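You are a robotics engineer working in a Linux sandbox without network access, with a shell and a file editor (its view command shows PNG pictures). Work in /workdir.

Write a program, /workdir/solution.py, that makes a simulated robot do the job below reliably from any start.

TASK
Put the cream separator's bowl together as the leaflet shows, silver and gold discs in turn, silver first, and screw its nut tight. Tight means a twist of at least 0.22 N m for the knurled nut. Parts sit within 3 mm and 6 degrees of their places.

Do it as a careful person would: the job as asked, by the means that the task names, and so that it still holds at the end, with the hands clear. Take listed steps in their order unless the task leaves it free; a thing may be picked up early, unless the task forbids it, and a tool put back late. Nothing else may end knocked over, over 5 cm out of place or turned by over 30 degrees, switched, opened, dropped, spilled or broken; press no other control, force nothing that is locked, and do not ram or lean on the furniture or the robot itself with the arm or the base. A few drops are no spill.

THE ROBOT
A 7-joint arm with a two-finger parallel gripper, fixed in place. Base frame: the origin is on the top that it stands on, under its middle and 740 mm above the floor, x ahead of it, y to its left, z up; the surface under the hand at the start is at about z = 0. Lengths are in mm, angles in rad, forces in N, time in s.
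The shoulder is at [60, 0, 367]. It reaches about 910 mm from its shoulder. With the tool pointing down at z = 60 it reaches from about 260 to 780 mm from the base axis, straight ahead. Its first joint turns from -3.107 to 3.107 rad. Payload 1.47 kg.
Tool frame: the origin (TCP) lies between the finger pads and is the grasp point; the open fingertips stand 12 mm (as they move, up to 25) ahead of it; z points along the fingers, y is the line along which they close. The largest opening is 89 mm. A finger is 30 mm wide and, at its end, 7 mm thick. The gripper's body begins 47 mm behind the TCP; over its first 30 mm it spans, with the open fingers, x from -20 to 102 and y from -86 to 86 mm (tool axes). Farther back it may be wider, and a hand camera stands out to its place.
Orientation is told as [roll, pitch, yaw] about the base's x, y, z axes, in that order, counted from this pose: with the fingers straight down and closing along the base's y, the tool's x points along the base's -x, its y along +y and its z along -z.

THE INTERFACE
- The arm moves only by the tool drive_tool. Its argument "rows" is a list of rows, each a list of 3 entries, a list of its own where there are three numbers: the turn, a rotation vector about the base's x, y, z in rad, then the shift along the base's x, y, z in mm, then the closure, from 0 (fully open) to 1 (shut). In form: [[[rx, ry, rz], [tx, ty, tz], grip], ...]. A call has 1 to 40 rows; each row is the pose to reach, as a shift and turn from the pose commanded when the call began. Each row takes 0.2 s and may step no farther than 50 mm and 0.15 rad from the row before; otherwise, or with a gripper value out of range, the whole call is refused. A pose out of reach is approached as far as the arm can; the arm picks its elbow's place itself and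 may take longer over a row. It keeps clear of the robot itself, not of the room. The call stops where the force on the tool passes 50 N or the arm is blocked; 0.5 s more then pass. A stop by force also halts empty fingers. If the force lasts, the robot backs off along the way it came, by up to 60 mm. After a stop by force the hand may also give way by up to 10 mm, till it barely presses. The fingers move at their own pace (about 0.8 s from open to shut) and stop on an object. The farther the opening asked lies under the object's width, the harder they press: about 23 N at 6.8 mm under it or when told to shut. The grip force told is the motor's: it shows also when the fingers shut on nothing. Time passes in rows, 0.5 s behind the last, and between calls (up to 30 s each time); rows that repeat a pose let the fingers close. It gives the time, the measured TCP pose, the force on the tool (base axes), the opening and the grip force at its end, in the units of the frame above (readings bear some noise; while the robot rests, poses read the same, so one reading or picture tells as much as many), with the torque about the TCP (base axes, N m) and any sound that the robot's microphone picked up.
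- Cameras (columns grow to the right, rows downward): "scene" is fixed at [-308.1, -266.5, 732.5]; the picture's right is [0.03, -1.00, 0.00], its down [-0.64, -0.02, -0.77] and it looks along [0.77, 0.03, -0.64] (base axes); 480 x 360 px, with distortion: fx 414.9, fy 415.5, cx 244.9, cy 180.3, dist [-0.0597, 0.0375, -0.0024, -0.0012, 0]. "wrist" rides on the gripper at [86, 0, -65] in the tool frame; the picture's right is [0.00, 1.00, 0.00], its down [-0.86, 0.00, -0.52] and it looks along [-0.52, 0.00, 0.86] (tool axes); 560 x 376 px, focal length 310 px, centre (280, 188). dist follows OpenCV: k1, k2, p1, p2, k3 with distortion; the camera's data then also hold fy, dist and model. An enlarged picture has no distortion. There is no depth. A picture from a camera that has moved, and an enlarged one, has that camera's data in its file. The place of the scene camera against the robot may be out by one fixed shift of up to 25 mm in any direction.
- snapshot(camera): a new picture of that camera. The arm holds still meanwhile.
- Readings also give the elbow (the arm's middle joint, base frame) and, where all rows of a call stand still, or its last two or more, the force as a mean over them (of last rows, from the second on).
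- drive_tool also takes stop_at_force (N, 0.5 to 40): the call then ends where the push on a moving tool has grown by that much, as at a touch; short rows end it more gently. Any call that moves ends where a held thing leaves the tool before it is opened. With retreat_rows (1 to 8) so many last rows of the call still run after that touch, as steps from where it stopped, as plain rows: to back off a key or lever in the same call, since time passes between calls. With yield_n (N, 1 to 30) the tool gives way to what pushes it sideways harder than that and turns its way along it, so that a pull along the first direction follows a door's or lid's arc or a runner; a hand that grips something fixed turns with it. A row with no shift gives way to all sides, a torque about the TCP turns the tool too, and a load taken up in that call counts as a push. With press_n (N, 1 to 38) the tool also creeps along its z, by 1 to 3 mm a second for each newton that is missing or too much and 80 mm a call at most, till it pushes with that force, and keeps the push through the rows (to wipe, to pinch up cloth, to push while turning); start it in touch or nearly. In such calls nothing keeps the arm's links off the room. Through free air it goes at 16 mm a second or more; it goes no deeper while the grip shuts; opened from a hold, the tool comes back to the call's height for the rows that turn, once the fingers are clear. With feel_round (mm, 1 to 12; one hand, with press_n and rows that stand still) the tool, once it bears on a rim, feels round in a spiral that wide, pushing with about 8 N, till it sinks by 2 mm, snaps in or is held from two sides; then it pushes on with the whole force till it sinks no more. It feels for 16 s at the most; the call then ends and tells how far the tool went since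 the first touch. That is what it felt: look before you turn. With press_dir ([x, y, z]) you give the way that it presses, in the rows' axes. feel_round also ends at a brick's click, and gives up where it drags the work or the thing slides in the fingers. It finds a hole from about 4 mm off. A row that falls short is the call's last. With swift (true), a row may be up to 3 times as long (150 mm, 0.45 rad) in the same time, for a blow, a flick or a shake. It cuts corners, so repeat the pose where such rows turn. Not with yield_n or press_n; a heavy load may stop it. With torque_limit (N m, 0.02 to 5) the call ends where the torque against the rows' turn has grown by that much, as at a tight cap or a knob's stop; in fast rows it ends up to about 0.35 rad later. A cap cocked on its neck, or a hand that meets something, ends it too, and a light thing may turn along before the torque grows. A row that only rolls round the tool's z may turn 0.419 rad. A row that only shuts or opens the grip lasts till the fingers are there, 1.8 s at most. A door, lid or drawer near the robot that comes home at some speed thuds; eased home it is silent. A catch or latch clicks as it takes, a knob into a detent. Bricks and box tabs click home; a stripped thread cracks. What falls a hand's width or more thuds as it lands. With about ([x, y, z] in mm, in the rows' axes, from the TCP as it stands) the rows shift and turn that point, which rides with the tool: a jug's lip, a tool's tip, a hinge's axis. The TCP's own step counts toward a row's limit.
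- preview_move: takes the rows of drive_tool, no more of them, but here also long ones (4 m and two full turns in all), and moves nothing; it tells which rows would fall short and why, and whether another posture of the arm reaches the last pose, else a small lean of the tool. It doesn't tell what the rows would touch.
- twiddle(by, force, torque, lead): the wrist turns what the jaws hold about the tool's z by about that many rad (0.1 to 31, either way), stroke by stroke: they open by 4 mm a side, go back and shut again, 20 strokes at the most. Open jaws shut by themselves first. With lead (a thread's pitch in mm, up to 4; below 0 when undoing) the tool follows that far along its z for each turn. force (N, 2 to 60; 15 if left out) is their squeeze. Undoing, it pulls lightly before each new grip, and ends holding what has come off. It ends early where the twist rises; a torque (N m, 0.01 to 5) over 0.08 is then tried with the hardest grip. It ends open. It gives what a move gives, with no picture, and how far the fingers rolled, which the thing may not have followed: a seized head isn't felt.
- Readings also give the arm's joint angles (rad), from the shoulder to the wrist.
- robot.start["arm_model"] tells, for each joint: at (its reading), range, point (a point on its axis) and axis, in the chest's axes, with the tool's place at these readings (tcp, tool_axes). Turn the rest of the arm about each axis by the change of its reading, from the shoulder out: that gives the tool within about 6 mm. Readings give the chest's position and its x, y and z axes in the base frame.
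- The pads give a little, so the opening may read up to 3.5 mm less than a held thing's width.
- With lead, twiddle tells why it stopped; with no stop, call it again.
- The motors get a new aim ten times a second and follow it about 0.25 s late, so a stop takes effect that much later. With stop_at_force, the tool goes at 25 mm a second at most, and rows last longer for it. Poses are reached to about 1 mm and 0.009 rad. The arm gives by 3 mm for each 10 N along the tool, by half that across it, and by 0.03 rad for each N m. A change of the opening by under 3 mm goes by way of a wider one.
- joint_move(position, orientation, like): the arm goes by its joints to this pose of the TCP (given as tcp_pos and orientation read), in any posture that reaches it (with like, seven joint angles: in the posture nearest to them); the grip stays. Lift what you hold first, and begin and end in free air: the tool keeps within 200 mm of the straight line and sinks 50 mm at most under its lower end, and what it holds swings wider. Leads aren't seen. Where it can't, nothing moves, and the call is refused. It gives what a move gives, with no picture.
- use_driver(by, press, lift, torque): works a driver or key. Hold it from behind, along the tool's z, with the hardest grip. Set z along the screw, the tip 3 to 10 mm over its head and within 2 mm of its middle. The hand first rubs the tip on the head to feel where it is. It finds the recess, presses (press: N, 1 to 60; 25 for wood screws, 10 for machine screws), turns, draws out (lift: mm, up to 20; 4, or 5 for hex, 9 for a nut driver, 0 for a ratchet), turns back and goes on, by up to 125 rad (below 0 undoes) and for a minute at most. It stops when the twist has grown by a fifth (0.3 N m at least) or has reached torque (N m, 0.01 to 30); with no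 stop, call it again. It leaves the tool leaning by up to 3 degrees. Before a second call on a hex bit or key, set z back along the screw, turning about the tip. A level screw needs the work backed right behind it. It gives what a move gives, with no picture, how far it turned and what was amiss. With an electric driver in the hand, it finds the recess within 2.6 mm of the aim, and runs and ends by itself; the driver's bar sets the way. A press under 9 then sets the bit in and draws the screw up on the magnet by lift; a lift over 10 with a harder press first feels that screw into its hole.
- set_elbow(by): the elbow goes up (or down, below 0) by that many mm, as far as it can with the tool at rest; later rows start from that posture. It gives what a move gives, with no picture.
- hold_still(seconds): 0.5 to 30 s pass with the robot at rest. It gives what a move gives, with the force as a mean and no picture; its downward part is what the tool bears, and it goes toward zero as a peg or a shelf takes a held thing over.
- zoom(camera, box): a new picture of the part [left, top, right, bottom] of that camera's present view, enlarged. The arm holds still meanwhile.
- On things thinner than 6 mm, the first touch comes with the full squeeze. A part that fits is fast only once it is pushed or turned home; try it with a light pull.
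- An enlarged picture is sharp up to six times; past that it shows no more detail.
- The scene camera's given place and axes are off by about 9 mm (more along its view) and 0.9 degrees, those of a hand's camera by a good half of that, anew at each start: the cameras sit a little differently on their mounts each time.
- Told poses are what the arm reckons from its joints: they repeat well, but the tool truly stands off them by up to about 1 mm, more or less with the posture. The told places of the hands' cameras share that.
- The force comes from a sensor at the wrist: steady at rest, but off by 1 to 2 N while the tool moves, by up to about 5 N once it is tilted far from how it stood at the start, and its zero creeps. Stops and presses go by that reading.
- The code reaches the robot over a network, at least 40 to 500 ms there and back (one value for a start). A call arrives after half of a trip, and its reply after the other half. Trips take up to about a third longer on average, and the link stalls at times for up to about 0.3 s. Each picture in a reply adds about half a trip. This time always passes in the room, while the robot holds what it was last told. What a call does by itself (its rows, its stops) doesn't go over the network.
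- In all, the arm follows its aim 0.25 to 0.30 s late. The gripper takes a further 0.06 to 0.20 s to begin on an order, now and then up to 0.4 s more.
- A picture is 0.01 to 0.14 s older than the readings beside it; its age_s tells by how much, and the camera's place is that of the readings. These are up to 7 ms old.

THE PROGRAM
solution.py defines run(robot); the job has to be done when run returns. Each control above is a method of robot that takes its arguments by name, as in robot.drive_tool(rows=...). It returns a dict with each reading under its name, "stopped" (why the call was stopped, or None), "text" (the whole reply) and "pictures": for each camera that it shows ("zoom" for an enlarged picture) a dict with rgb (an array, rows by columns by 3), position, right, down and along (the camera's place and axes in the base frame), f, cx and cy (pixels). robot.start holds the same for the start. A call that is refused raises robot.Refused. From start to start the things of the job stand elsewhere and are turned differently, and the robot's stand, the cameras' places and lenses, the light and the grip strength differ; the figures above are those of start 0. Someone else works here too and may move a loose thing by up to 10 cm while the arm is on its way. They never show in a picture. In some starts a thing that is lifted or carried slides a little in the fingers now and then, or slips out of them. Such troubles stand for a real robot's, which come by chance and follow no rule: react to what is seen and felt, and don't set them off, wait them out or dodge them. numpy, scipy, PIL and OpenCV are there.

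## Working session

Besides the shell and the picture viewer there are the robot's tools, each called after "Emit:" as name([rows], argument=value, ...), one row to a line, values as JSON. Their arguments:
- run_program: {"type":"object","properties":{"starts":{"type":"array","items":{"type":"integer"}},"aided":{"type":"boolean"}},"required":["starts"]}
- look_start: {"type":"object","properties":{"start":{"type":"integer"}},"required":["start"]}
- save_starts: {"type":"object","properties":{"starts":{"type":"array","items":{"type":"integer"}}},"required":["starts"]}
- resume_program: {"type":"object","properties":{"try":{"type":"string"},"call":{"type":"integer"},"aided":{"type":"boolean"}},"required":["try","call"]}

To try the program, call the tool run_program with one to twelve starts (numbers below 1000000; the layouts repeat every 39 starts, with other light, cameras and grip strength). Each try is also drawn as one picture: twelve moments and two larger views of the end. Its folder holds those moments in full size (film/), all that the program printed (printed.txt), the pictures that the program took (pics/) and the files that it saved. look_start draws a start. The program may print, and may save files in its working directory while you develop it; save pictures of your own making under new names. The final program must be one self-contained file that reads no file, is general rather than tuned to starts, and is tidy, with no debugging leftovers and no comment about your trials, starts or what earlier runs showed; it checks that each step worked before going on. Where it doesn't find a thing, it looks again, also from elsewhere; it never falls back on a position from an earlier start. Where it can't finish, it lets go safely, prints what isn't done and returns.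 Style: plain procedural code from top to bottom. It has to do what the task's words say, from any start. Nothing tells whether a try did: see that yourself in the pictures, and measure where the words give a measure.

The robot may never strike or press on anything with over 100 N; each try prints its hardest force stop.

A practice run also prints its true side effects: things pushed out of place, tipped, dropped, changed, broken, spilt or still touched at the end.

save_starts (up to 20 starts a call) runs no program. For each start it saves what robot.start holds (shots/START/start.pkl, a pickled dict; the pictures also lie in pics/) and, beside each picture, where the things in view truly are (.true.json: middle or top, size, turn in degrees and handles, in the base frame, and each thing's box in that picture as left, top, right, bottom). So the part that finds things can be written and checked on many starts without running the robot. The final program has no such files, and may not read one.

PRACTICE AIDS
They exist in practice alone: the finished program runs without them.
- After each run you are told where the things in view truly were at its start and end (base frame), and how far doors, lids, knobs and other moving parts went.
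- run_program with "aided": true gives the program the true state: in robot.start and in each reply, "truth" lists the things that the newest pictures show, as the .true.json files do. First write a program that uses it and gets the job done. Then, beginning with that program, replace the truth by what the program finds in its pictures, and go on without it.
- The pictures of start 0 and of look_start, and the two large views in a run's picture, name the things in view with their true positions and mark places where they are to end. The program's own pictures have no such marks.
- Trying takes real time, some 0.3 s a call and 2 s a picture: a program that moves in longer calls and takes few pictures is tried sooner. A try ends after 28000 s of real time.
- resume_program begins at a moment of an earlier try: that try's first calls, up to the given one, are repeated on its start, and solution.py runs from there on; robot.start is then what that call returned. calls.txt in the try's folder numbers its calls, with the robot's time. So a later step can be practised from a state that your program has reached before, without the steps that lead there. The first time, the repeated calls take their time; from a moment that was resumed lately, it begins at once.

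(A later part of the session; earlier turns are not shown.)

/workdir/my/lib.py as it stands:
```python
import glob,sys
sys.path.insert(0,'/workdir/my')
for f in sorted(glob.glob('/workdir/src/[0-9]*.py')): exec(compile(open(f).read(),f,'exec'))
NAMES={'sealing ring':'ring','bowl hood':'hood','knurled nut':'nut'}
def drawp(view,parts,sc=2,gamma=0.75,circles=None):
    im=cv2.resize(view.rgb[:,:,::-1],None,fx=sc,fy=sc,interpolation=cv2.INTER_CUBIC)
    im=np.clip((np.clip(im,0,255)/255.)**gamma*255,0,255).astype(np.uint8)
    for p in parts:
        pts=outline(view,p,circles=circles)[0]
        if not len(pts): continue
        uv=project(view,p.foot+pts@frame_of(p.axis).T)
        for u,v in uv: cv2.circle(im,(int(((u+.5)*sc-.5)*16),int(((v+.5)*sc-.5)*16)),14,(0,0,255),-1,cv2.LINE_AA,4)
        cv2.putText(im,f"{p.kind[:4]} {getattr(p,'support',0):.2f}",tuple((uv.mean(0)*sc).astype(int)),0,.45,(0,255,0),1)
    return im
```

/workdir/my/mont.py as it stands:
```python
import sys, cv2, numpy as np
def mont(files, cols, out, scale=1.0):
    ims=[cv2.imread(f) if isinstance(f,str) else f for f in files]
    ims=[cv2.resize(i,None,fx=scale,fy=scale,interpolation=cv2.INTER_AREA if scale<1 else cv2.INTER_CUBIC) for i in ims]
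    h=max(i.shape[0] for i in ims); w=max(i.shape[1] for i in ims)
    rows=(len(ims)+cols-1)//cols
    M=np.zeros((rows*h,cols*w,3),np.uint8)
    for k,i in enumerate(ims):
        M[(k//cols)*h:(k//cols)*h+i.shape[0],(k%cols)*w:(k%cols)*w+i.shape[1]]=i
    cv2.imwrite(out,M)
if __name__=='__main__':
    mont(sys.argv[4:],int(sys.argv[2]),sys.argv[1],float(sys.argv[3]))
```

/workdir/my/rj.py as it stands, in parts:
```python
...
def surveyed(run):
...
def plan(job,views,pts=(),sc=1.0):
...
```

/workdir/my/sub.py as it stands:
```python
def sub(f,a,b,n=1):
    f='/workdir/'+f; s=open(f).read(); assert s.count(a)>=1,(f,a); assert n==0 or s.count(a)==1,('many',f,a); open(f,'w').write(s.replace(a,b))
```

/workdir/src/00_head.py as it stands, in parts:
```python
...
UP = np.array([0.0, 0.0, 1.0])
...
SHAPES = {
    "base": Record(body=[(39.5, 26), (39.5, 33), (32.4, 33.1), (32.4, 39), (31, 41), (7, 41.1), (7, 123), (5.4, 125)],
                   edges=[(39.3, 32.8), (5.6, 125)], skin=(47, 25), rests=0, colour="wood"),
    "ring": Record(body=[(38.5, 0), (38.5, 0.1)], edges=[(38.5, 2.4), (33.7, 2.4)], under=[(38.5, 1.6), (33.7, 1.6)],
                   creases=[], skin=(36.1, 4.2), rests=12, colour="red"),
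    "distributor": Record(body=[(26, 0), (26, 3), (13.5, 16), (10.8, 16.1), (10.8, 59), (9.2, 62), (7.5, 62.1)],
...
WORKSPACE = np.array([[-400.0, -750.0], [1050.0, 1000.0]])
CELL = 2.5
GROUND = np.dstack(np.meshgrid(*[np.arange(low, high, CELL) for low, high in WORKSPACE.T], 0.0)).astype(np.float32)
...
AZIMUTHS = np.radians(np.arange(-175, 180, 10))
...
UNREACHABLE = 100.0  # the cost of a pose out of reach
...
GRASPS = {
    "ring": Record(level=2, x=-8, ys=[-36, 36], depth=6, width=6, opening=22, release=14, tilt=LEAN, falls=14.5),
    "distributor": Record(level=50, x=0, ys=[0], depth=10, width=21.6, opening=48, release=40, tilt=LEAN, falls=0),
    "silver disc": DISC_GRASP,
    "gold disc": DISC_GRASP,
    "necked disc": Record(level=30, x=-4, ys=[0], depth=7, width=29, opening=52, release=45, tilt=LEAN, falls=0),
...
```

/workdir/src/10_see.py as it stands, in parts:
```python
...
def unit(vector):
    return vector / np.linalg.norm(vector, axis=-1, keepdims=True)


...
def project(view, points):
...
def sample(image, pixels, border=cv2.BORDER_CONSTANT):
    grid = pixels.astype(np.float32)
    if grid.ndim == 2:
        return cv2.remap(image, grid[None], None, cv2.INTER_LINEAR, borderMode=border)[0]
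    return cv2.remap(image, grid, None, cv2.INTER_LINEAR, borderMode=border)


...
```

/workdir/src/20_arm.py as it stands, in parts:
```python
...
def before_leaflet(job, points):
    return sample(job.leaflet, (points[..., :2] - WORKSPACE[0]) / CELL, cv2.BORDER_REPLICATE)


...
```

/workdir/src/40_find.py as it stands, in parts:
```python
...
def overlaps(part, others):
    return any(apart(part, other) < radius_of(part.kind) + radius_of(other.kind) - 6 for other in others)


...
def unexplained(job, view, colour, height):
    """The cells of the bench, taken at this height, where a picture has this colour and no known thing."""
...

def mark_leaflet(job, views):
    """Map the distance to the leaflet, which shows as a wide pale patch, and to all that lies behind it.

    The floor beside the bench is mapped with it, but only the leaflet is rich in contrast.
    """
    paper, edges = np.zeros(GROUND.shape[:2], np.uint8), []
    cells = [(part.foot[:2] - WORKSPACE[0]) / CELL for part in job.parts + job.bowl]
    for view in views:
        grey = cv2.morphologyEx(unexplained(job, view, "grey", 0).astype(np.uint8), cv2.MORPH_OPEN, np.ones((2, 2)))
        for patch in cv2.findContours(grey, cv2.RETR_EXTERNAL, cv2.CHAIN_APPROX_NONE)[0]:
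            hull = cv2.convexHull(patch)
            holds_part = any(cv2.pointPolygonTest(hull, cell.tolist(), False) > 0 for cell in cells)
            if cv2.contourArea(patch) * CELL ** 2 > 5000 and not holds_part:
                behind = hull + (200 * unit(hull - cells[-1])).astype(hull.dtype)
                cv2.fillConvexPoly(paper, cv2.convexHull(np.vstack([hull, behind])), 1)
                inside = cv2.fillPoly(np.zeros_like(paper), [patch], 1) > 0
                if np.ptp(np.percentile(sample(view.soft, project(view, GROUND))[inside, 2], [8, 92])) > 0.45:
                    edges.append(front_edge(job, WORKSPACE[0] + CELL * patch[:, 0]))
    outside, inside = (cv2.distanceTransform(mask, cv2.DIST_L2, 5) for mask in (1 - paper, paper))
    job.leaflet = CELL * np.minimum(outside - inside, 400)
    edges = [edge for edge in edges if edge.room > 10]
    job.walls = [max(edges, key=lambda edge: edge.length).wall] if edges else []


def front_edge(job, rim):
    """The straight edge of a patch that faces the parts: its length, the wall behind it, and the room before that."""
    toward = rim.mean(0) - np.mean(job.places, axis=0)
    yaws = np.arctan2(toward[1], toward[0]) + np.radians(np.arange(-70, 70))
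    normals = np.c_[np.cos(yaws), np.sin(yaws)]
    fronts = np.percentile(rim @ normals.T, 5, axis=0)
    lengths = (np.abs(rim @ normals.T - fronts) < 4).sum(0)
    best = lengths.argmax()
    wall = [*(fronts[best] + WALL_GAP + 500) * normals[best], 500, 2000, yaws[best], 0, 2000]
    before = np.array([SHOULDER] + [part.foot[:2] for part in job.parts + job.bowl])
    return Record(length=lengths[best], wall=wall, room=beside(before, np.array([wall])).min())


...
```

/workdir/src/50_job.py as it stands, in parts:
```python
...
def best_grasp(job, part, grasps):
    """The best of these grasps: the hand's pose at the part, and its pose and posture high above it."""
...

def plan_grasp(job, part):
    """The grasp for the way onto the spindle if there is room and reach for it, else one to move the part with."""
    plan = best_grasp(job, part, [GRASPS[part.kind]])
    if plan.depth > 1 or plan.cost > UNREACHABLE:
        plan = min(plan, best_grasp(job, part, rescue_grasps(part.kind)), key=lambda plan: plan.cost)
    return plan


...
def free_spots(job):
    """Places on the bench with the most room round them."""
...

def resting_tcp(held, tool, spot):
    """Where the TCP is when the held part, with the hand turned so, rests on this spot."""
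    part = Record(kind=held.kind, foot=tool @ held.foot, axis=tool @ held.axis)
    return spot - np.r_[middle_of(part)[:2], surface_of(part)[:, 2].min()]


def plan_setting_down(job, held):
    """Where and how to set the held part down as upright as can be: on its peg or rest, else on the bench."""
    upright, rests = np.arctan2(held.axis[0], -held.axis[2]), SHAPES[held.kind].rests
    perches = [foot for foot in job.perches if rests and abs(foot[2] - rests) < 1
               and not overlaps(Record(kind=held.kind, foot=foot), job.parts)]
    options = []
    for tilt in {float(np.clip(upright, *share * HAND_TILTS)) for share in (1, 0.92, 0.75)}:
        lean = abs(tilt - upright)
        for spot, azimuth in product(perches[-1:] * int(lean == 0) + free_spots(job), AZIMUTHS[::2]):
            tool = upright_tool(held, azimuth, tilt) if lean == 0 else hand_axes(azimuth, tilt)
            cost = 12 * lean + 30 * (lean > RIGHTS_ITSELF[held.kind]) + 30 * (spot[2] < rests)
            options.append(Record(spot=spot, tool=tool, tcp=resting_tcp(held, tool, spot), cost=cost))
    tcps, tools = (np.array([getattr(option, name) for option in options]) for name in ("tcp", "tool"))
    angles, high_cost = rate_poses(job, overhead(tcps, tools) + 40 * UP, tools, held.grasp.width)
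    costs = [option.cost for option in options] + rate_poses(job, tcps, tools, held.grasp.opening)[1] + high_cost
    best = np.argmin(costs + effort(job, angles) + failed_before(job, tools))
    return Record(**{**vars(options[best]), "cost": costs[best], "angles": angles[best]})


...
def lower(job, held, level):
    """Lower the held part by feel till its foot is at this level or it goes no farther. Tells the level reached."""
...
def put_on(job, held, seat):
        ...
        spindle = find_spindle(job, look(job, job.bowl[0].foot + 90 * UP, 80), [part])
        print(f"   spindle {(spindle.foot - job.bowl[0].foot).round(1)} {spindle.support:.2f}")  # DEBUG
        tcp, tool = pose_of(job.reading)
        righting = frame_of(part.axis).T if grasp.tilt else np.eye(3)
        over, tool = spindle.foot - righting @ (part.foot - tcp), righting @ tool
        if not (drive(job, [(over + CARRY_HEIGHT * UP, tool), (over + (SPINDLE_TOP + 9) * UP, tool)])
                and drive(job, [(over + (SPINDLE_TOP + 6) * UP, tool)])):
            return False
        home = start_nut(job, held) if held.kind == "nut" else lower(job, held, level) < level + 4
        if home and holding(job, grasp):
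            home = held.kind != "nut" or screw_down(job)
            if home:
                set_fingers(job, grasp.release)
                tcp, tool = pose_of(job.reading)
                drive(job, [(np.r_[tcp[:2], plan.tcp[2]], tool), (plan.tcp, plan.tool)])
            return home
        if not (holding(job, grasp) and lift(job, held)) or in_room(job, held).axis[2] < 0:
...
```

View /workdir/my/m1.png

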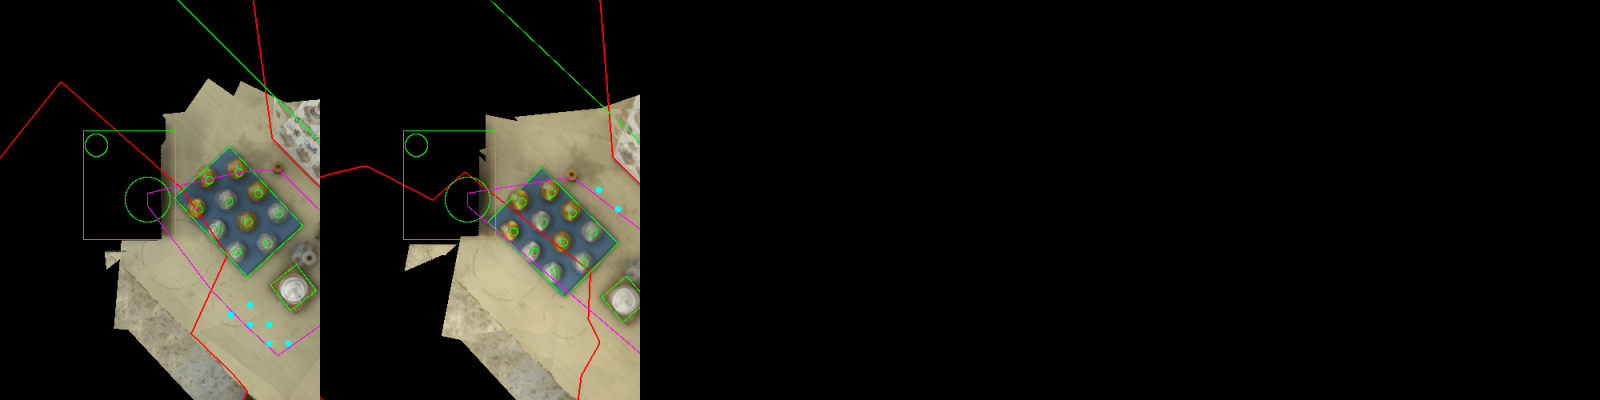

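```bash
cd /workdir/my; cat > t7.py <<'E'
from rj import *
import sys
ims=[]
for run in sys.argv[1:]:
    log,job,views=surveyed(run)
    cells = [(part.foot[:2] - WORKSPACE[0]) / CELL for part in job.parts + job.bowl]
    for vi,view in enumerate(views):
        grey = cv2.morphologyEx(unexplained(job, view, "grey", 0).astype(np.uint8), cv2.MORPH_OPEN, np.ones((2, 2)))
        im=np.clip(sample(view.rgb,project(view,GROUND))[:,:,::-1]*1.2,0,255).astype(np.uint8); show=False
        for patch in cv2.findContours(grey, cv2.RETR_EXTERNAL, cv2.CHAIN_APPROX_NONE)[0]:
            hull = cv2.convexHull(patch)
            holds = any(cv2.pointPolygonTest(hull, cell.tolist(), False) > 0 for cell in cells)
            if cv2.contourArea(patch) * CELL ** 2 > 5000 and not holds:
                big = cv2.convexHull(np.vstack([hull,hull + (200 * unit(hull - cells[-1])).astype(hull.dtype)]))
                near=max(cv2.pointPolygonTest(big, cell.tolist(), True) for cell in cells)*CELL
                inside = cv2.fillPoly(np.zeros_like(grey), [patch], 1) > 0
                con=np.ptp(np.percentile(sample(view.soft, project(view, GROUND))[inside, 2], [8, 92]))
                print(run,vi,round(cv2.contourArea(patch) * CELL ** 2),round(near),round(con,2))
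                if near>-30: show=True; cv2.drawContours(im,[patch],-1,(0,0,255),1); cv2.drawContours(im,[big],-1,(255,0,255),1)
        if show: ims.append(im[::-1][150:650,:500].copy())
mont(ims,4,'m1.png',.8)
E
python t7.py 020_start28 020_start37
```

```text
020_start28 0 34975 -55 1.02
020_start28 0 6022 -144 0.04
020_start28 1 25903 -58 0.67
020_start28 1 5009 -98 0.49
020_start28 1 52866 -9 0.17
020_start28 3 26472 -80 0.99
020_start28 3 48859 -292 0.27
020_start28 4 76459 -56 0.69
020_start28 5 100512 -53 0.66
020_start37 0 51825 -86 0.59
020_start37 0 12028 -28 0.18
020_start37 0 25191 64 0.11
020_start37 1 15784 -125 0.69
020_start37 1 69041 -28 0.15
020_start37 2 9688 -175 0.04
020_start37 3 45784 -86 0.95
020_start37 3 5084 -32 0.15
020_start37 3 83116 70 0.22
020_start37 4 40794 -96 0.61
020_start37 4 5278 -191 0.18
020_start37 4 17531 -36 0.09
020_start37 5 45462 -86 0.98
020_start37 5 15753 -86 0.06
020_start37 6 63866 -90 0.58
020_start37 6 6850 -34 0.11
020_start37 6 8525 -194 0.23
020_start37 7 156241 -83 0.57
```

View /workdir/my/m1.png

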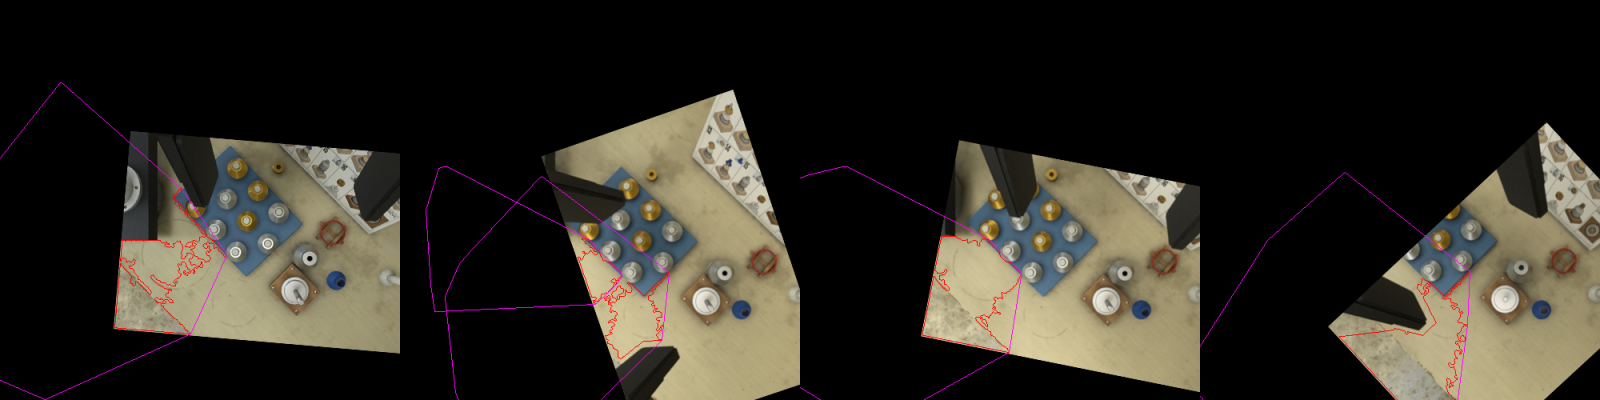

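```bash
cd /workdir; cat src/10_see.py src/15_tumbled.py; ls runs | tail -50 | tr '\n' ' '
```

```text
# ---------------------------------------------------------------- pictures

def turn(vector):
    return Rotation.from_rotvec(vector).as_matrix()


def unit(vector):
    return vector / np.linalg.norm(vector, axis=-1, keepdims=True)


def make_view(picture, mount=np.zeros(6)):
    """A picture with its camera, corrected by the mount's shift and turn (camera axes)."""
    told = Rotation.from_matrix([picture["right"], picture["down"], picture["along"]]).as_matrix()
    rgb = np.asarray(picture["rgb"])[..., :3].astype(np.float32)
    view = Record(rgb=rgb, told=(np.array(picture["position"], float), told), dist=picture.get("dist"),
                  f=np.array([picture["f"], picture.get("fy") or picture["f"]]),
                  middle=np.array([picture["cx"], picture["cy"]]), clear=np.ones(rgb.shape[:2], np.float32),
                  soft=cv2.GaussianBlur(np.log(rgb + 25), (0, 0), 0.9))
    remount(view, mount)
    return view


def remount(view, mount):
    position, axes = view.told
    view.position = position + mount[:3] @ axes
    view.axes = turn(mount[3:]).T @ axes


def project(view, points):
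    local = (points - view.position) @ view.axes.T
    xy = local[..., :2] / np.maximum(local[..., 2:], 5.0)
    if view.dist is not None:
        k1, k2, p1, p2 = view.dist[:4]
        x, y = np.clip(xy[..., 0], -2, 2), np.clip(xy[..., 1], -2, 2)
        r2 = x * x + y * y
        grow = 1 + k1 * r2 + k2 * r2 * r2
        xy = np.stack([x * grow + 2 * p1 * x * y + p2 * (r2 + 2 * x * x),
                       y * grow + p1 * (r2 + 2 * y * y) + 2 * p2 * x * y], -1)
    return xy * view.f + view.middle


def ground_point(view, pixel, height):
    ray = np.r_[(np.asarray(pixel) - view.middle) / view.f, 1.0] @ view.axes
    return view.position + ray * (height - view.position[2]) / min(ray[2], -0.2)


def sample(image, pixels, border=cv2.BORDER_CONSTANT):
    grid = pixels.astype(np.float32)
    if grid.ndim == 2:
        return cv2.remap(image, grid[None], None, cv2.INTER_LINEAR, borderMode=border)[0]
    return cv2.remap(image, grid, None, cv2.INTER_LINEAR, borderMode=border)


def chroma(rgb):
    """Redness and blueness against green, whatever the brightness."""
    level = np.log(rgb + 6.0)
    return np.stack([level[..., 0] - level[..., 1], level[..., 2] - level[..., 1]], -1)


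def bench_tint(view):
    """The chroma of the bench top, the commonest bright warm colour; other colours are judged against it."""
    rgb = view.rgb[view.clear > 0]
    tints = chroma(rgb)
    warm = (tints[:, 0] - tints[:, 1] > 0.08) & (rgb[:, 1] > np.percentile(rgb[:, 1], 35))
    counts, red, blue = np.histogram2d(*tints[warm].T, bins=80, range=[(-0.4, 0.4), (-0.8, 0.0)])
    i, j = np.unravel_index(cv2.GaussianBlur(counts, (0, 0), 2).argmax(), counts.shape)
    return np.array([red[i], blue[j]]) + 0.005


def has_colour(tint, colour):
    red, blue = tint[..., 0], tint[..., 1]
    return {"grey": (blue > 0.03) & (blue < 0.55) & (np.abs(red) < 0.2),
            "gold": (blue < -0.3) & (red > 0.03) & (red < 0.45),
            "blue": (blue > 0.54) & (red < -0.25),
            "red": (red > 0.35) & (blue > -0.25),
            "wood": (red > 0.12) & (red < 0.5) & (blue < 0.0)}[colour]


# ---------------------------------------------------------------- finding round parts

def circle(radius, height, count, phase=0.0):
    angles = np.linspace(0, 2 * np.pi, count, endpoint=False) + phase
    return np.stack([radius * np.cos(angles), radius * np.sin(angles), np.full(count, float(height))], -1)


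def frame_of(axis):
    """The shortest turn that takes the vertical to this axis."""
    side = np.cross(UP, axis)
    size = np.linalg.norm(side)
    return turn(side / size * np.arctan2(size, axis[2])) if size > 1e-6 else np.diag([1.0, axis[2], axis[2]])


def hidden_by(part, points, eye):
    """Which of these points the part's wall hides from the eye."""
    frame = frame_of(part.axis)
    local = (points - part.foot) @ frame
    rays = unit((eye - part.foot) @ frame - local)
    body = np.array(SHAPES[part.kind].body) - [0.3, 0]
    (radii, lows), (widenings, rises) = body[:-1].T, np.diff(body, axis=0).T
    wall, slope = radii + (local[:, 2:] - lows) * widenings / rises, rays[:, 2:] * widenings / rises
    a, b, c = ((u[:, :2] * v[:, :2]).sum(1, keepdims=True) - less
               for u, v, less in ((rays, rays, slope ** 2), (local, rays, wall * slope), (local, local, wall ** 2)))
    meets = b * b > a * c
    distances = (np.multiply.outer([1, -1], np.sqrt(meets * (b * b - a * c))) - b) / (a + 1e-12)
    heights = local[:, 2:] + distances * rays[:, 2:] - lows
    return (meets & (distances > 0.8) & (heights >= 0) & (heights <= rises)).any((0, 2))


def circle_lines(circles):
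    rings = [circle(radius, height, int(24 + 1.2 * radius)) for radius, height in circles]
    return [(ring, unit(np.cross(UP, ring))) for ring in rings]


def flank_lines(kind, eye):
    """The straight lines along which the part's wall turns away from an eye that is given in its axes."""
    body, lines = np.array(SHAPES[kind].body), []
    for (radius, low), (widening, rise) in zip(body, np.diff(body, axis=0)):
        cosine = (radius + widening / rise * (eye[2] - low)) / (np.hypot(*eye[:2]) + 1e-6)
        if rise > 5 and abs(cosine) < 1:
            for angle in np.arctan2(eye[1], eye[0]) + np.arccos(cosine) * np.array([1, -1]):
                outward = np.array([np.cos(angle), np.sin(angle), 0])
                along, shares = widening * outward + rise * UP, np.linspace(0.1, 0.9, int(rise / 2.5) + 2)
                lines.append((radius * outward + low * UP + np.outer(shares, along), np.outer(shares > 0, unit(along))))
    return lines


def outline(view, part, others=(), circles=None):
    """The visible points of the part's edges with their tangents and line numbers, and the share that is visible.

    The edges are these circles, else those of an upright part, or all that a tumbled one shows.
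    """
    shape, frame = SHAPES[part.kind], frame_of(part.axis)
    eye = (view.position - part.foot) @ frame
    if circles is None and getattr(part, "tumbled", False):
        lines = circle_lines(shape.edges + shape.creases if unit(eye)[2] > -0.25 else shape.under)
        lines += flank_lines(part.kind, eye)
    else:
        lines = circle_lines(circles or shape.edges)
    points, tangents = (np.vstack(column) @ frame.T for column in zip(*lines))
    points += part.foot
    which = np.concatenate([np.full(len(line), k) for k, (line, _) in enumerate(lines)])
    seen = sample(view.clear, project(view, points)) > 0.99
    for body in (part, *others):
        seen &= ~hidden_by(body, points, view.position)
    return points[seen], tangents[seen], which[seen], seen.mean()


def find_edges(view, points, tangents, reach):
    """The best edge within reach (pixels) across each model point: its pixel, normal and strength."""
    pixels = project(view, points)
    along = unit(project(view, points + 0.05 * tangents) - pixels)
    normals = np.stack([along[:, 1], -along[:, 0]], -1)
    steps = np.arange(-np.ceil(reach) - 1, np.ceil(reach) + 1.1, 0.5)
    line = pixels[:, None] + steps[None, :, None] * normals[:, None]
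    profile = sum(sample(view.soft, line + k * along[:, None], cv2.BORDER_REPLICATE) for k in (-1.5, 0, 1.5)) / 3
    slope = np.linalg.norm(profile[:, 2:] - profile[:, :-2], axis=-1)
    before, here, after = slope[:, :-2], slope[:, 1:-1], slope[:, 2:]
    peaks = (here >= before) & (here > after)
    worth = peaks * np.sqrt(here) * np.exp(-0.7 * (steps[2:-2] / reach) ** 2)
    rows, best = np.arange(len(points)), worth.argmax(1)
    before, here, after = before[rows, best], here[rows, best], after[rows, best]
    offset = steps[2:-2][best] + 0.25 * (before - after) / np.minimum(before - 2 * here + after, -1e-6)
    return pixels + offset[:, None] * normals, normals, here * peaks[rows, best]


def fit_part(views, guess, freedom=(50, 50, 0.01, 1e-4), reaches=(4, 2.5, 1.2, 0.8), others=(), circles=None):
    """Move a guessed part till its edges lie on those of the pictures.

    freedom: how far it may plausibly be off in x, y, z and tilt; reaches: search widths in mm.
    The result's support is the share of its visible outline that the pictures confirm.
    """
    part = Record(**{**vars(guess), "support": 0.0, "shown": 0.0})
    spread, change = np.array([*freedom, freedom[3]], float), np.zeros(5)

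    def frame(change):
        return frame_of(guess.axis) @ turn([change[3], change[4], 0])

    def misses(change):
        foot, axes = guess.foot + change[:3], frame(change)
        return np.concatenate([((project(view, foot + points @ axes.T) - pixels) * normals).sum(1)
                               for view, points, pixels, normals in matches])

    for reach in reaches:
        matches, facts, shown = [], [], []
        for number, view in enumerate(views):
            points, tangents, which, share = outline(view, part, others, circles)
            shown.append(share)
            if len(points) >= 12:
                scale = view.f[0] / max((part.foot - view.position) @ view.axes[2], 30.0)
                pixels, normals, strength = find_edges(view, points, tangents, max(reach * scale, 1.5))
                matches.append((view, (points - part.foot) @ frame(change), pixels, normals))
                facts.append([strength > EDGE_FLOOR, which + 100 * number, np.full(len(which), scale)])
        part.shown = np.mean(shown)
        if not matches:
            return part
        firm, which, scale = np.hstack(facts)
        tolerance = np.maximum(0.25 * reach * scale, 0.4)
        for _ in range(4):
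            miss = misses(change)
            slopes = np.stack([(misses(change + 1e-3 * e) - miss) * 1e3 for e in np.eye(5)], -1)
            weights = firm / (1 + (miss / tolerance) ** 2) / tolerance ** 2 / 4
            change -= np.linalg.solve((slopes.T * weights) @ slopes + np.diag(spread ** -2),
                                      (slopes.T * weights) @ miss + change / spread ** 2)
        part.foot, part.axis = guess.foot + change[:3], frame(change) @ UP
    good = firm * (np.abs(misses(change)) < np.maximum(0.55 * reaches[-1] * scale, 0.9))
    part.support = float(np.mean([good[which == k].mean() for k in set(which) if (which == k).sum() > 5] or [0]))
    return part


def shows_colour(views, part, others=()):
    """Whether the pictures have the part's colour where the part would be."""
    points = part.foot + circle(*SHAPES[part.kind].skin, 48) @ frame_of(part.axis).T
    tints = []
    for view in views:
        pixels = project(view, points)
        seen = sample(view.clear, pixels) > 0.99
        for other in others:
            seen &= ~hidden_by(other, points, view.position)
        tints += list(chroma(sample(view.rgb, pixels))[seen] - view.tint)
    return len(tints) > 3 and bool(has_colour(np.median(tints, axis=0), SHAPES[part.kind].colour))


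def is_print(view, part):
    """Whether a seeming distributor has paper round it; the leaflet's pale prints can pass for one."""
    pixels = project(view, part.foot + np.vstack([circle(radius, 0, 32) for radius in (38, 46)]))
    pale = has_colour(chroma(sample(view.rgb, pixels)) - view.tint, "grey")
    shown = sample(view.clear, pixels) > 0.99
    return part.kind == "distributor" and (pale & shown).sum() > 0.28 * shown.sum()


def roundness_maps(view, corner, size, cell, circles):
    """For each circle (radius, height), how well it fits the picture round each cell of a level grid."""
    x, y = np.meshgrid(corner[0] + cell * np.arange(size[0]), corner[1] + cell * np.arange(size[1]))
    maps = []
    for radius, height in circles:
        pixels = project(view, np.stack([x, y, np.full(x.shape, height)], -1))
        level = sample(view.soft, pixels, cv2.BORDER_REPLICATE)
        gx, gy = (cv2.Sobel(level, cv2.CV_32F, i, 1 - i, scale=0.125) for i in (1, 0))
        xx, yy, xy = (gx * gx).sum(-1), (gy * gy).sum(-1), (gx * gy).sum(-1)
        weight = sample(view.clear, pixels) / (xx + yy + 0.03 ** 2)
        half = int(radius / cell) + 3
        u, v = np.meshgrid(*[np.arange(-half, half + 1.0)] * 2)
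        band = np.exp(-(np.hypot(u, v) - radius / cell) ** 2)
        band /= band.sum() * np.maximum(u * u + v * v, 1)
        maps.append(cv2.filter2D((xx - yy) * weight, -1, band * (u * u - v * v), borderType=cv2.BORDER_CONSTANT)
                    + cv2.filter2D(2 * xy * weight, -1, band * 2 * u * v, borderType=cv2.BORDER_CONSTANT))
    return maps


def detect(view, kind, near=None, within=0.0, height=None, least=0.55):
    """The upright parts of this kind in the picture (or near a place), the surest first."""
    shape = SHAPES[kind]
    height = shape.rests if height is None else height
    rows, columns = view.clear.shape
    seen = np.array([ground_point(view, (u, v), height)[:2] for u in (0, columns) for v in (0, rows)])
    low, high = np.maximum(seen.min(0), WORKSPACE[0]), np.minimum(seen.max(0), WORKSPACE[1])
    if near is not None:
        low, high = np.maximum(low, near[:2] - within - 45), np.minimum(high, near[:2] + within + 45)
    if (high - low).min() < 30:
        return []
    cell = float(np.clip(0.9 * (view.position[2] - height) / view.f[0], 0.8, 1.8))
    size = ((high - low) / cell).astype(int)
    score = np.mean(roundness_maps(view, low, size, cell, [(r, z + height) for r, z in shape.edges]), axis=0)
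    peaks = np.argwhere((score == cv2.dilate(score, np.ones((15, 15)))) & (score > 0.3))
    found = []
    for row, column in sorted(peaks.tolist(), key=lambda p: -score[p[0], p[1]])[:24]:
        guess = Record(kind=kind, foot=np.r_[low + cell * np.array([column, row]), height], axis=UP)
        if near is not None and np.linalg.norm(guess.foot[:2] - near[:2]) > within:
            continue
        if not shows_colour([view], guess) or is_print(view, guess):
            continue
        part = fit_part([view], guess, (50, 50, 2, 1e-4), (2.5, 1.2, 0.8))
        part.score = (part.support + float(score[row, column])) / 2
        if part.score > least and part.shown > 0.4:
            found.append(part)
    return sorted(found, key=lambda part: -part.score)


# ---------------------------------------------------------------- finding a part that has tumbled

def height_of(kind):
    return max(SHAPES[kind].body[-1][1], 4.0)


def radius_of(kind):
    return max(radius for radius, _ in SHAPES[kind].body)


def reach_of(kind):
    return np.hypot(radius_of(kind), height_of(kind) / 2)


def middle_of(part):
    return part.foot + height_of(part.kind) / 2 * part.axis


def surface_of(part):
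    """Points round the corners of the part's profile."""
    return part.foot + np.vstack([circle(*corner, 24) for corner in SHAPES[part.kind].body]) @ frame_of(part.axis).T


def coloured(view, colour):
    """Where the picture has this colour."""
    return has_colour(chroma(cv2.GaussianBlur(view.rgb, (0, 0), 1)) - view.tint, colour) & (view.clear > 0)


def covered(view, blocks):
    """Where the picture shows any of these convex sets of points."""
    mask = np.zeros(view.clear.shape, np.uint8)
    for block in blocks:
        block = block[(block - view.position) @ view.axes[2] > 20]
        if len(block):
            cv2.fillConvexPoly(mask, cv2.convexHull(project(view, block).round().astype(np.int32)), 1)
    return mask > 0


def edge_field(view, colour, place, cell, half):
    """The directions of the edges near this colour, as doubled angles, on a coarse square round a place."""
    step = cell * view.f[0] / ((place - view.position) @ view.axes[2])
    level = cv2.GaussianBlur(view.soft, (0, 0), 0.3 * step)
    gx, gy = (cv2.Sobel(level, cv2.CV_32F, i, 1 - i, scale=0.125 * step) for i in (1, 0))
    xx, yy, xy = (gx * gx).sum(-1), (gy * gy).sum(-1), (gx * gy).sum(-1)
    near = cv2.GaussianBlur(coloured(view, colour).astype(np.float32), (0, 0), 2 * step)
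    field = np.dstack([xx - yy, 2 * xy]) * (np.clip(0.3 + 4 * near, 0, 1) * view.clear / (xx + yy + 0.05 ** 2))[..., None]
    corner = project(view, place) - half * step
    grid = corner + step * np.dstack(np.meshgrid(*[np.arange(2 * half + 1)] * 2))
    return sample(cv2.GaussianBlur(field, (0, 0), 0.9 * step), grid), corner, step


def pose_guesses(views, kind, place, known):
    """The likeliest poses of a part near a place, whichever way it lies."""
    size = int(reach_of(kind) / 1.2) + 2
    fields = [edge_field(view, SHAPES[kind].colour, place, 1.5, size + 42) for view in views]
    steps = np.arange(-44, 44.1, 2)
    middles = (place + np.stack(np.meshgrid(steps, steps, steps[8:-4]), -1)).reshape(-1, len(steps), 3)
    taken = sum(np.linalg.norm(middles - middle_of(other), axis=-1) < 4.5 for other in known)
    lookups = [(project(view, middles) - corner) / step - size for view, (_, corner, step) in zip(views, fields)]
    ups = 1 - np.arange(0.5, 400) / 200
    rounds = np.arange(400) * np.pi * (3 - 5 ** 0.5)
    guesses = []
    for axis in np.c_[np.sqrt(1 - ups ** 2)[:, None] * np.c_[np.cos(rounds), np.sin(rounds)], ups]:
        part = Record(kind=kind, foot=place - height_of(kind) / 2 * axis, axis=axis, tumbled=True)
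        score = -1.0 * (middles[..., 2] < place[2] - surface_of(part)[:, 2].min() - 4) - taken
        for view, (field, _, step), lookup in zip(views, fields, lookups):
            points, tangents, _, _ = outline(view, part)
            along = project(view, points + tangents) - project(view, points)
            columns, rows = np.clip(((project(view, points) - project(view, place)) / step).round() + size, 0, 2 * size).T
            template = np.zeros((2 * size + 1, 2 * size + 1, 2), np.float32)
            angles = 2 * np.arctan2(along[:, 0], -along[:, 1])
            template[rows.astype(int), columns.astype(int)] = np.c_[np.cos(angles), np.sin(angles)]
            fit = cv2.matchTemplate(field, template, cv2.TM_CCORR) / (template.any(-1).sum() + 30)
            score += sample(fit, lookup) / len(views)
        part.foot, part.score = part.foot + middles.reshape(-1, 3)[score.argmax()] - place, score.max()
        guesses.append(part)
    distinct = []
    for part in sorted(guesses, key=lambda part: -part.score):
        if all(part.axis @ other.axis < 0.96 or np.linalg.norm(part.foot - other.foot) > 12 for other in distinct):
            distinct.append(part)
    return distinct[:12]


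def turn_over(part):
    """Take the part's other face for its foot."""
    part.foot, part.axis = part.foot + height_of(part.kind) * part.axis, -part.axis


def settled(part, last_axis):
    """Take a part that is all but upright or on the bench as being so, and a two-faced one as facing as it did."""
    if part.kind in TWO_FACED and part.axis @ last_axis < 0:
        turn_over(part)
    if abs(part.axis[2]) > 0.997:
        part.axis = np.sign(part.axis[2]) * UP
    lowest, rests = surface_of(part)[:, 2].min(), SHAPES[part.kind].rests
    if part.axis[2] == 1 and abs(lowest - rests - 1) < 4:
        part.foot[2], part.tumbled = rests, False
    elif lowest < 4.5:
        part.foot[2] -= lowest
    return part


def sunk_in(part, boxes):
    """How deep the part would be in the bench or in one of these obstacles."""
    points = surface_of(part)
    return -min(points[:, 2].min(), corner_gap(beside(points, boxes), points[:, 2:] - boxes[:, 6]).min())


def tumbled_in(views, kind, place, others, boxes):
    """The part of this kind that the pictures show near a place, unless it is one of the others; or None."""
    known = [other for other in others if other.kind == kind]
    fits = [fit_part(views, guess, (20, 20, 20, 0.5), (5, 3, 2, 1.5), others)
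            for guess in pose_guesses(views, kind, place, known)]
    fits = [part for part in fits if part.shown > 0.3 and sunk_in(part, boxes) < 5.5 and shows_colour(views, part, others)
            and all(np.linalg.norm(middle_of(part) - middle_of(other)) > 5 for other in known)]
    return max(fits, key=lambda part: part.support, default=None)
010_start0 010_start7 011_start1 011_start15 011_start3 011_start5 011_start7 011_start9 012_start0 012_start3 013_start1 013_start9 014_start10 014_start15 014_start24 014_start34 014_start36 014_start4 014_start6 014_start8 015_start11 015_start12 015_start13 015_start14 015_start16 015_start17 016_start12 017_start16 018_start18 018_start19 018_start20 018_start21 019_start18 019_start19 019_start20 019_start21 019_start22 019_start23 019_start25 019_start26 020_start27 020_start28 020_start29 020_start30 020_start31 020_start32 020_start33 020_start35 020_start37 020_start38 
```

```bash
cd /workdir/my; cat > e1.py <<'E'
from sub import sub
s=open('/workdir/src/40_find.py').read()
a=s.index('def mark_leaflet'); b=s.index('def front_edge')
new='''def mark_leaflet(job, views):
    """Map the distance to the leaflet, a wide pale patch that is rich in contrast, and to all that lies behind it."""
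    paper, edges = np.zeros(GROUND.shape[:2], np.uint8), []
    cells = [(part.foot[:2] - WORKSPACE[0]) / CELL for part in job.parts + job.bowl]
    for view in views:
        grey = cv2.morphologyEx(unexplained(job, view, "grey", 0).astype(np.uint8), cv2.MORPH_OPEN, np.ones((2, 2)))
        brightness = sample(view.soft, project(view, GROUND))[..., 2]
        for patch in cv2.findContours(grey, cv2.RETR_EXTERNAL, cv2.CHAIN_APPROX_NONE)[0]:
            if cv2.contourArea(patch) * CELL ** 2 < 5000:
                continue
            contrast = np.ptp(np.percentile(brightness[cv2.fillPoly(np.zeros_like(paper), [patch], 1) > 0], [8, 92]))
            shade = cv2.convexHull(np.vstack([patch, patch + (200 * unit(patch - cells[-1])).astype(patch.dtype)]))
            edge = front_edge(job, WORKSPACE[0] + CELL * patch[:, 0])
            holds_part = any(cv2.pointPolygonTest(shade, cell.tolist(), False) > 0 for cell in cells)
            if contrast > 0.4 and edge.room > 10 and not holds_part:
                cv2.fillConvexPoly(paper, shade, 1)
                edges.append(edge)
    outside, inside = (cv2.distanceTransform(mask, cv2.DIST_L2, 5) for mask in (1 - paper, paper))
    job.leaflet = CELL * np.minimum(outside - inside, 400)
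    job.walls = [max(edges, key=lambda edge: edge.length).wall] if edges else []


'''
open('/workdir/src/40_find.py','w').write(s[:a]+new+s[b:])
E
python e1.py; cat > t8.py <<'E'
from rj import *
import sys,glob
from multiprocessing import Pool
def one(run):
    try: log,job,views=surveyed(run)
    except Exception as e: print(run,repr(e)); return None
    out=[]
    for vi,view in enumerate(views):
        grey = cv2.morphologyEx(unexplained(job, view, "grey", 0).astype(np.uint8), cv2.MORPH_OPEN, np.ones((2, 2)))
        for patch in cv2.findContours(grey, cv2.RETR_EXTERNAL, cv2.CHAIN_APPROX_NONE)[0]:
            if cv2.contourArea(patch) * CELL ** 2 > 5000:
                inside = cv2.fillPoly(np.zeros_like(grey), [patch], 1) > 0
                out.append(round(float(np.ptp(np.percentile(sample(view.soft, project(view, GROUND))[inside, 2], [8, 92]))),2))
    worst=max((plan_grasp(job,p).cost,p.kind) for p in job.parts)
    print(run,len(job.walls),'leaflet gap',round(min(before_leaflet(job,p.foot[None])[0] for p in job.parts)),[c for c in sorted(out) if .25<c<.6],np.round(worst[0],1),worst[1],flush=True)
    im=plan(job,views)[60:700,20:560].copy(); cv2.putText(im,run,(5,20),0,.7,(255,255,255),2); return im
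runs=sorted(d.split('/')[-1] for a in sys.argv[1:] for d in glob.glob(f'/workdir/runs/{a}*'))
with Pool(4) as p: ims=[i for i in p.map(one,runs) if i is not None]
mont(ims,6,'m1.png',.6)
E
nproc; time python t8.py 019 020
```

```text
2
019_start18 1 leaflet gap 56 [0.33, 0.52] 4.3 silver disc
019_start20 1 leaflet gap 49 [0.27, 0.47] 5.8 gold disc
019_start22 1 leaflet gap 54 [0.35, 0.58] 4.1 gold disc
019_start25 1 leaflet gap 52 [0.28] 6.1 gold disc
019_start19 1 leaflet gap 68 [] 30.4 nut
019_start21 1 leaflet gap 46 [] 4.3 necked disc
020_start27 1 leaflet gap 62 [0.38, 0.53, 0.57, 0.59] 4.0 silver disc
019_start26 1 leaflet gap 50 [0.27, 0.56, 0.59] 5.7 gold disc
019_start23 1 leaflet gap 30 [0.56] 6.0 gold disc
020_start29 1 leaflet gap 39 [0.44, 0.52, 0.58, 0.59] 4.7 hood
020_start30 1 leaflet gap 64 [0.3] 4.1 gold disc
020_start31 1 leaflet gap 54 [0.34, 0.58] 4.3 silver disc
020_start28 1 leaflet gap 52 [0.27, 0.49] 6.6 gold disc
020_start33 1 leaflet gap 68 [0.37] 4.3 gold disc
020_start32 1 leaflet gap 60 [0.54] 6.0 gold disc
020_start37 1 leaflet gap 82 [0.57, 0.58, 0.59] 7.1 gold disc
020_start35 1 leaflet gap 45 [0.37, 0.57] 4.2 silver disc
020_start38 1 leaflet gap 43 [] 5.6 gold disc
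real	2m2.060s
user	3m40.719s
sys	0m12.584s
```

View /workdir/my/m1.png

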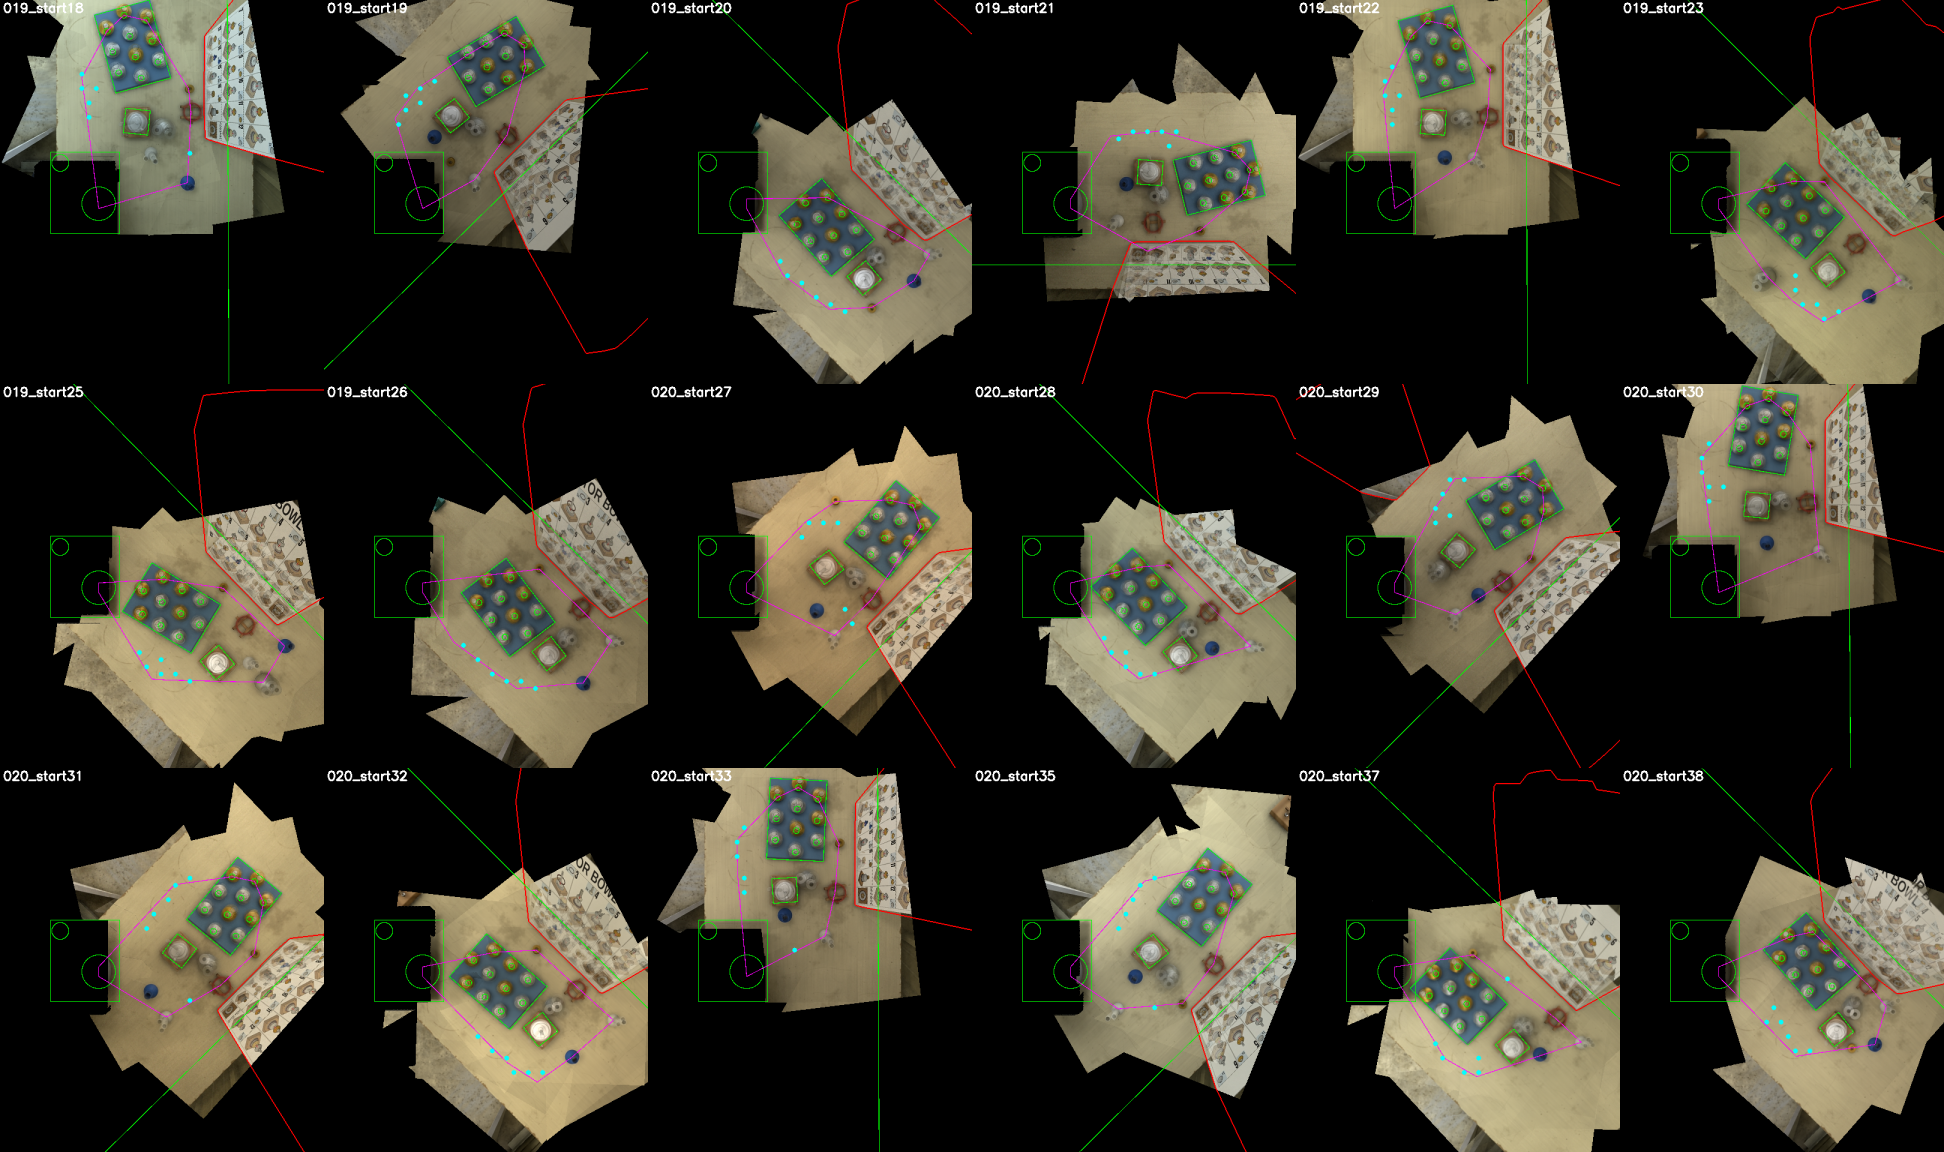

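```bash
cd /workdir/my; cat > e2.py <<'E'
from sub import sub
sub('src/40_find.py','contrast > 0.4 and','contrast > 0.45 and')
sub('src/50_job.py','''def resting_tcp(''','''def free_perches(job, kind):
    """The few pegs or rests, last seen first, that are free for a part of this kind and let it be gripped well."""
    free = []
    for foot in job.perches[::-1]:
        part = Record(kind=kind, foot=foot, axis=UP)
        if len(free) < 3 and abs(foot[2] - SHAPES[kind].rests) < 1 and not overlaps(part, job.parts + free):
            if is_sound(best_grasp(job, part, [GRASPS[kind]])):
                free.append(part)
    return [part.foot for part in free]


def resting_tcp(''')
sub('src/50_job.py','''    perches = [foot for foot in job.perches if rests and abs(foot[2] - rests) < 1
               and not overlaps(Record(kind=held.kind, foot=foot), job.parts)]
    options = []
''','''    perches, spots, options = free_perches(job, held.kind), free_spots(job), []
''')
sub('src/50_job.py','product(perches[-1:] * int(lean == 0) + free_spots(job), AZIMUTHS[::2])','product(spots if lean else perches + spots, AZIMUTHS[::2])')
sub('src/50_job.py','''def plan_grasp(''','''def is_sound(plan):
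    return plan.depth <= 1 and plan.cost <= UNREACHABLE


def plan_grasp(''')
sub('src/50_job.py','if plan.depth > 1 or plan.cost > UNREACHABLE:','if not is_sound(plan):')
sub('src/50_job.py','lower(job, held, level) < level + 4','lower(job, held, level) < level + (4 if grasp.falls else 6)')
E
python e2.py; cd ..; sh mk.sh; grep -n "reached" runs/020_start27/out.txt | head -20; cat my/exp_slip.py
```

```text
7:[26]    reached 47.4 of 47.5 F [0.3, 0.0, 0.0] w 6.0 
18:[49]    reached 43.7 of 39.5 F [0.2, 0.0, 0.7] w 20.8 stopped in row 29: the force o
19:[50]    reached 43.8 of 39.5 F [0.1, 0.1, 0.7] w 20.8 stopped in row 4: the force on
20:[51]    reached 43.7 of 39.5 F [0.1, 0.0, 0.7] w 20.8 stopped in row 4: the force on
23:[58]    reached 44.2 of 39.5 F [0.2, 0.2, 0.6] w 20.8 stopped in row 29: the force o
24:[59]    reached 44.2 of 39.5 F [0.1, 0.0, 0.5] w 20.8 stopped in row 4: the force on
25:[60]    reached 44.2 of 39.5 F [0.2, 0.0, 0.5] w 20.8 stopped in row 4: the force on
28:[67]    reached 44.4 of 39.5 F [0.0, 0.2, 0.9] w 20.8 stopped in row 29: the force o
29:[68]    reached 44.4 of 39.5 F [-0.2, 0.0, 0.8] w 20.8 stopped in row 4: the force on
30:[69]    reached 44.4 of 39.5 F [-0.1, 0.4, 0.7] w 20.8 stopped in row 4: the force on
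41:[99]    reached 42.5 of 39.5 F [-0.5, 0.0, 0.6] w 21.6 stopped in row 29: the force o
50:[117]    reached 51.7 of 51.0 F [1.0, 0.4, 1.5] w 58.8 
57:[136]    reached 55.8 of 54.5 F [-0.1, -0.1, 3.1] w 58.0 
64:[155]    reached 57.9 of 58.0 F [0.0, -0.4, 0.2] w 59.2 
71:[174]    reached 61.8 of 61.5 F [-0.1, -0.3, 0.2] w 60.0 
78:[193]    reached 65.5 of 65.0 F [-0.6, -0.4, 1.9] w 58.0 
85:[212]    reached 68.5 of 68.5 F [-0.2, -0.4, 0.4] w 59.6 
92:[231]    reached 72.6 of 72.0 F [-0.2, -0.3, 2.5] w 58.0 
99:[250]    reached 75.5 of 75.5 F [-0.1, -0.4, 0.2] w 59.6 
106:[269]    reached 79.3 of 79.0 F [-0.3, -0.2, 0.3] w 58.8 


import sys as _sys
_order, _take_hold = order, take_hold
_S = Record(rng=None, armed=None, done={}, held=None)
_P = {"ring": .7, "distributor": .7, "silver disc": .2, "gold disc": .2, "necked disc": .7, "hood": .7, "nut": .7}
def take_hold(job, part):
    if _S.rng is None: _S.rng = np.random.default_rng(int(abs(job.robot.start["pictures"]["wrist"]["rgb"].astype(int).sum())))
    held = _take_hold(job, part); _S.armed = None; _S.held = held
    key = (part.kind, len(job.bowl))
    if held is not None and key not in _S.done:
        _S.done[key] = 1
        if _S.rng.random() < _P[part.kind]: _S.armed = _S.rng.choice(["lift", "arc_to"])
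    return held
def order(job, control, **k):
    if _S.armed and control == "drive_tool" and "stop_at_force" not in k and _sys._getframe(2).f_code.co_name == _S.armed and len(k["rows"]) > 2:
        rows = [list(r) for r in k["rows"]]; j = _S.rng.integers(0, max(len(rows) - 3, 1))
        for r in rows[j:]: r[2] = 1 - min(_S.held.grasp.width + 14, 89) / 89
        print("DROP", _S.held.kind, _S.armed, j, len(rows)); _S.armed = None
        _order(job, control, rows=rows + rows[-1:] * 2)
        return _order(job, control, rows=[[[0, 0, 0], [0, 0, 0], 1]] * 6)
    return _order(job, control, **k)
```

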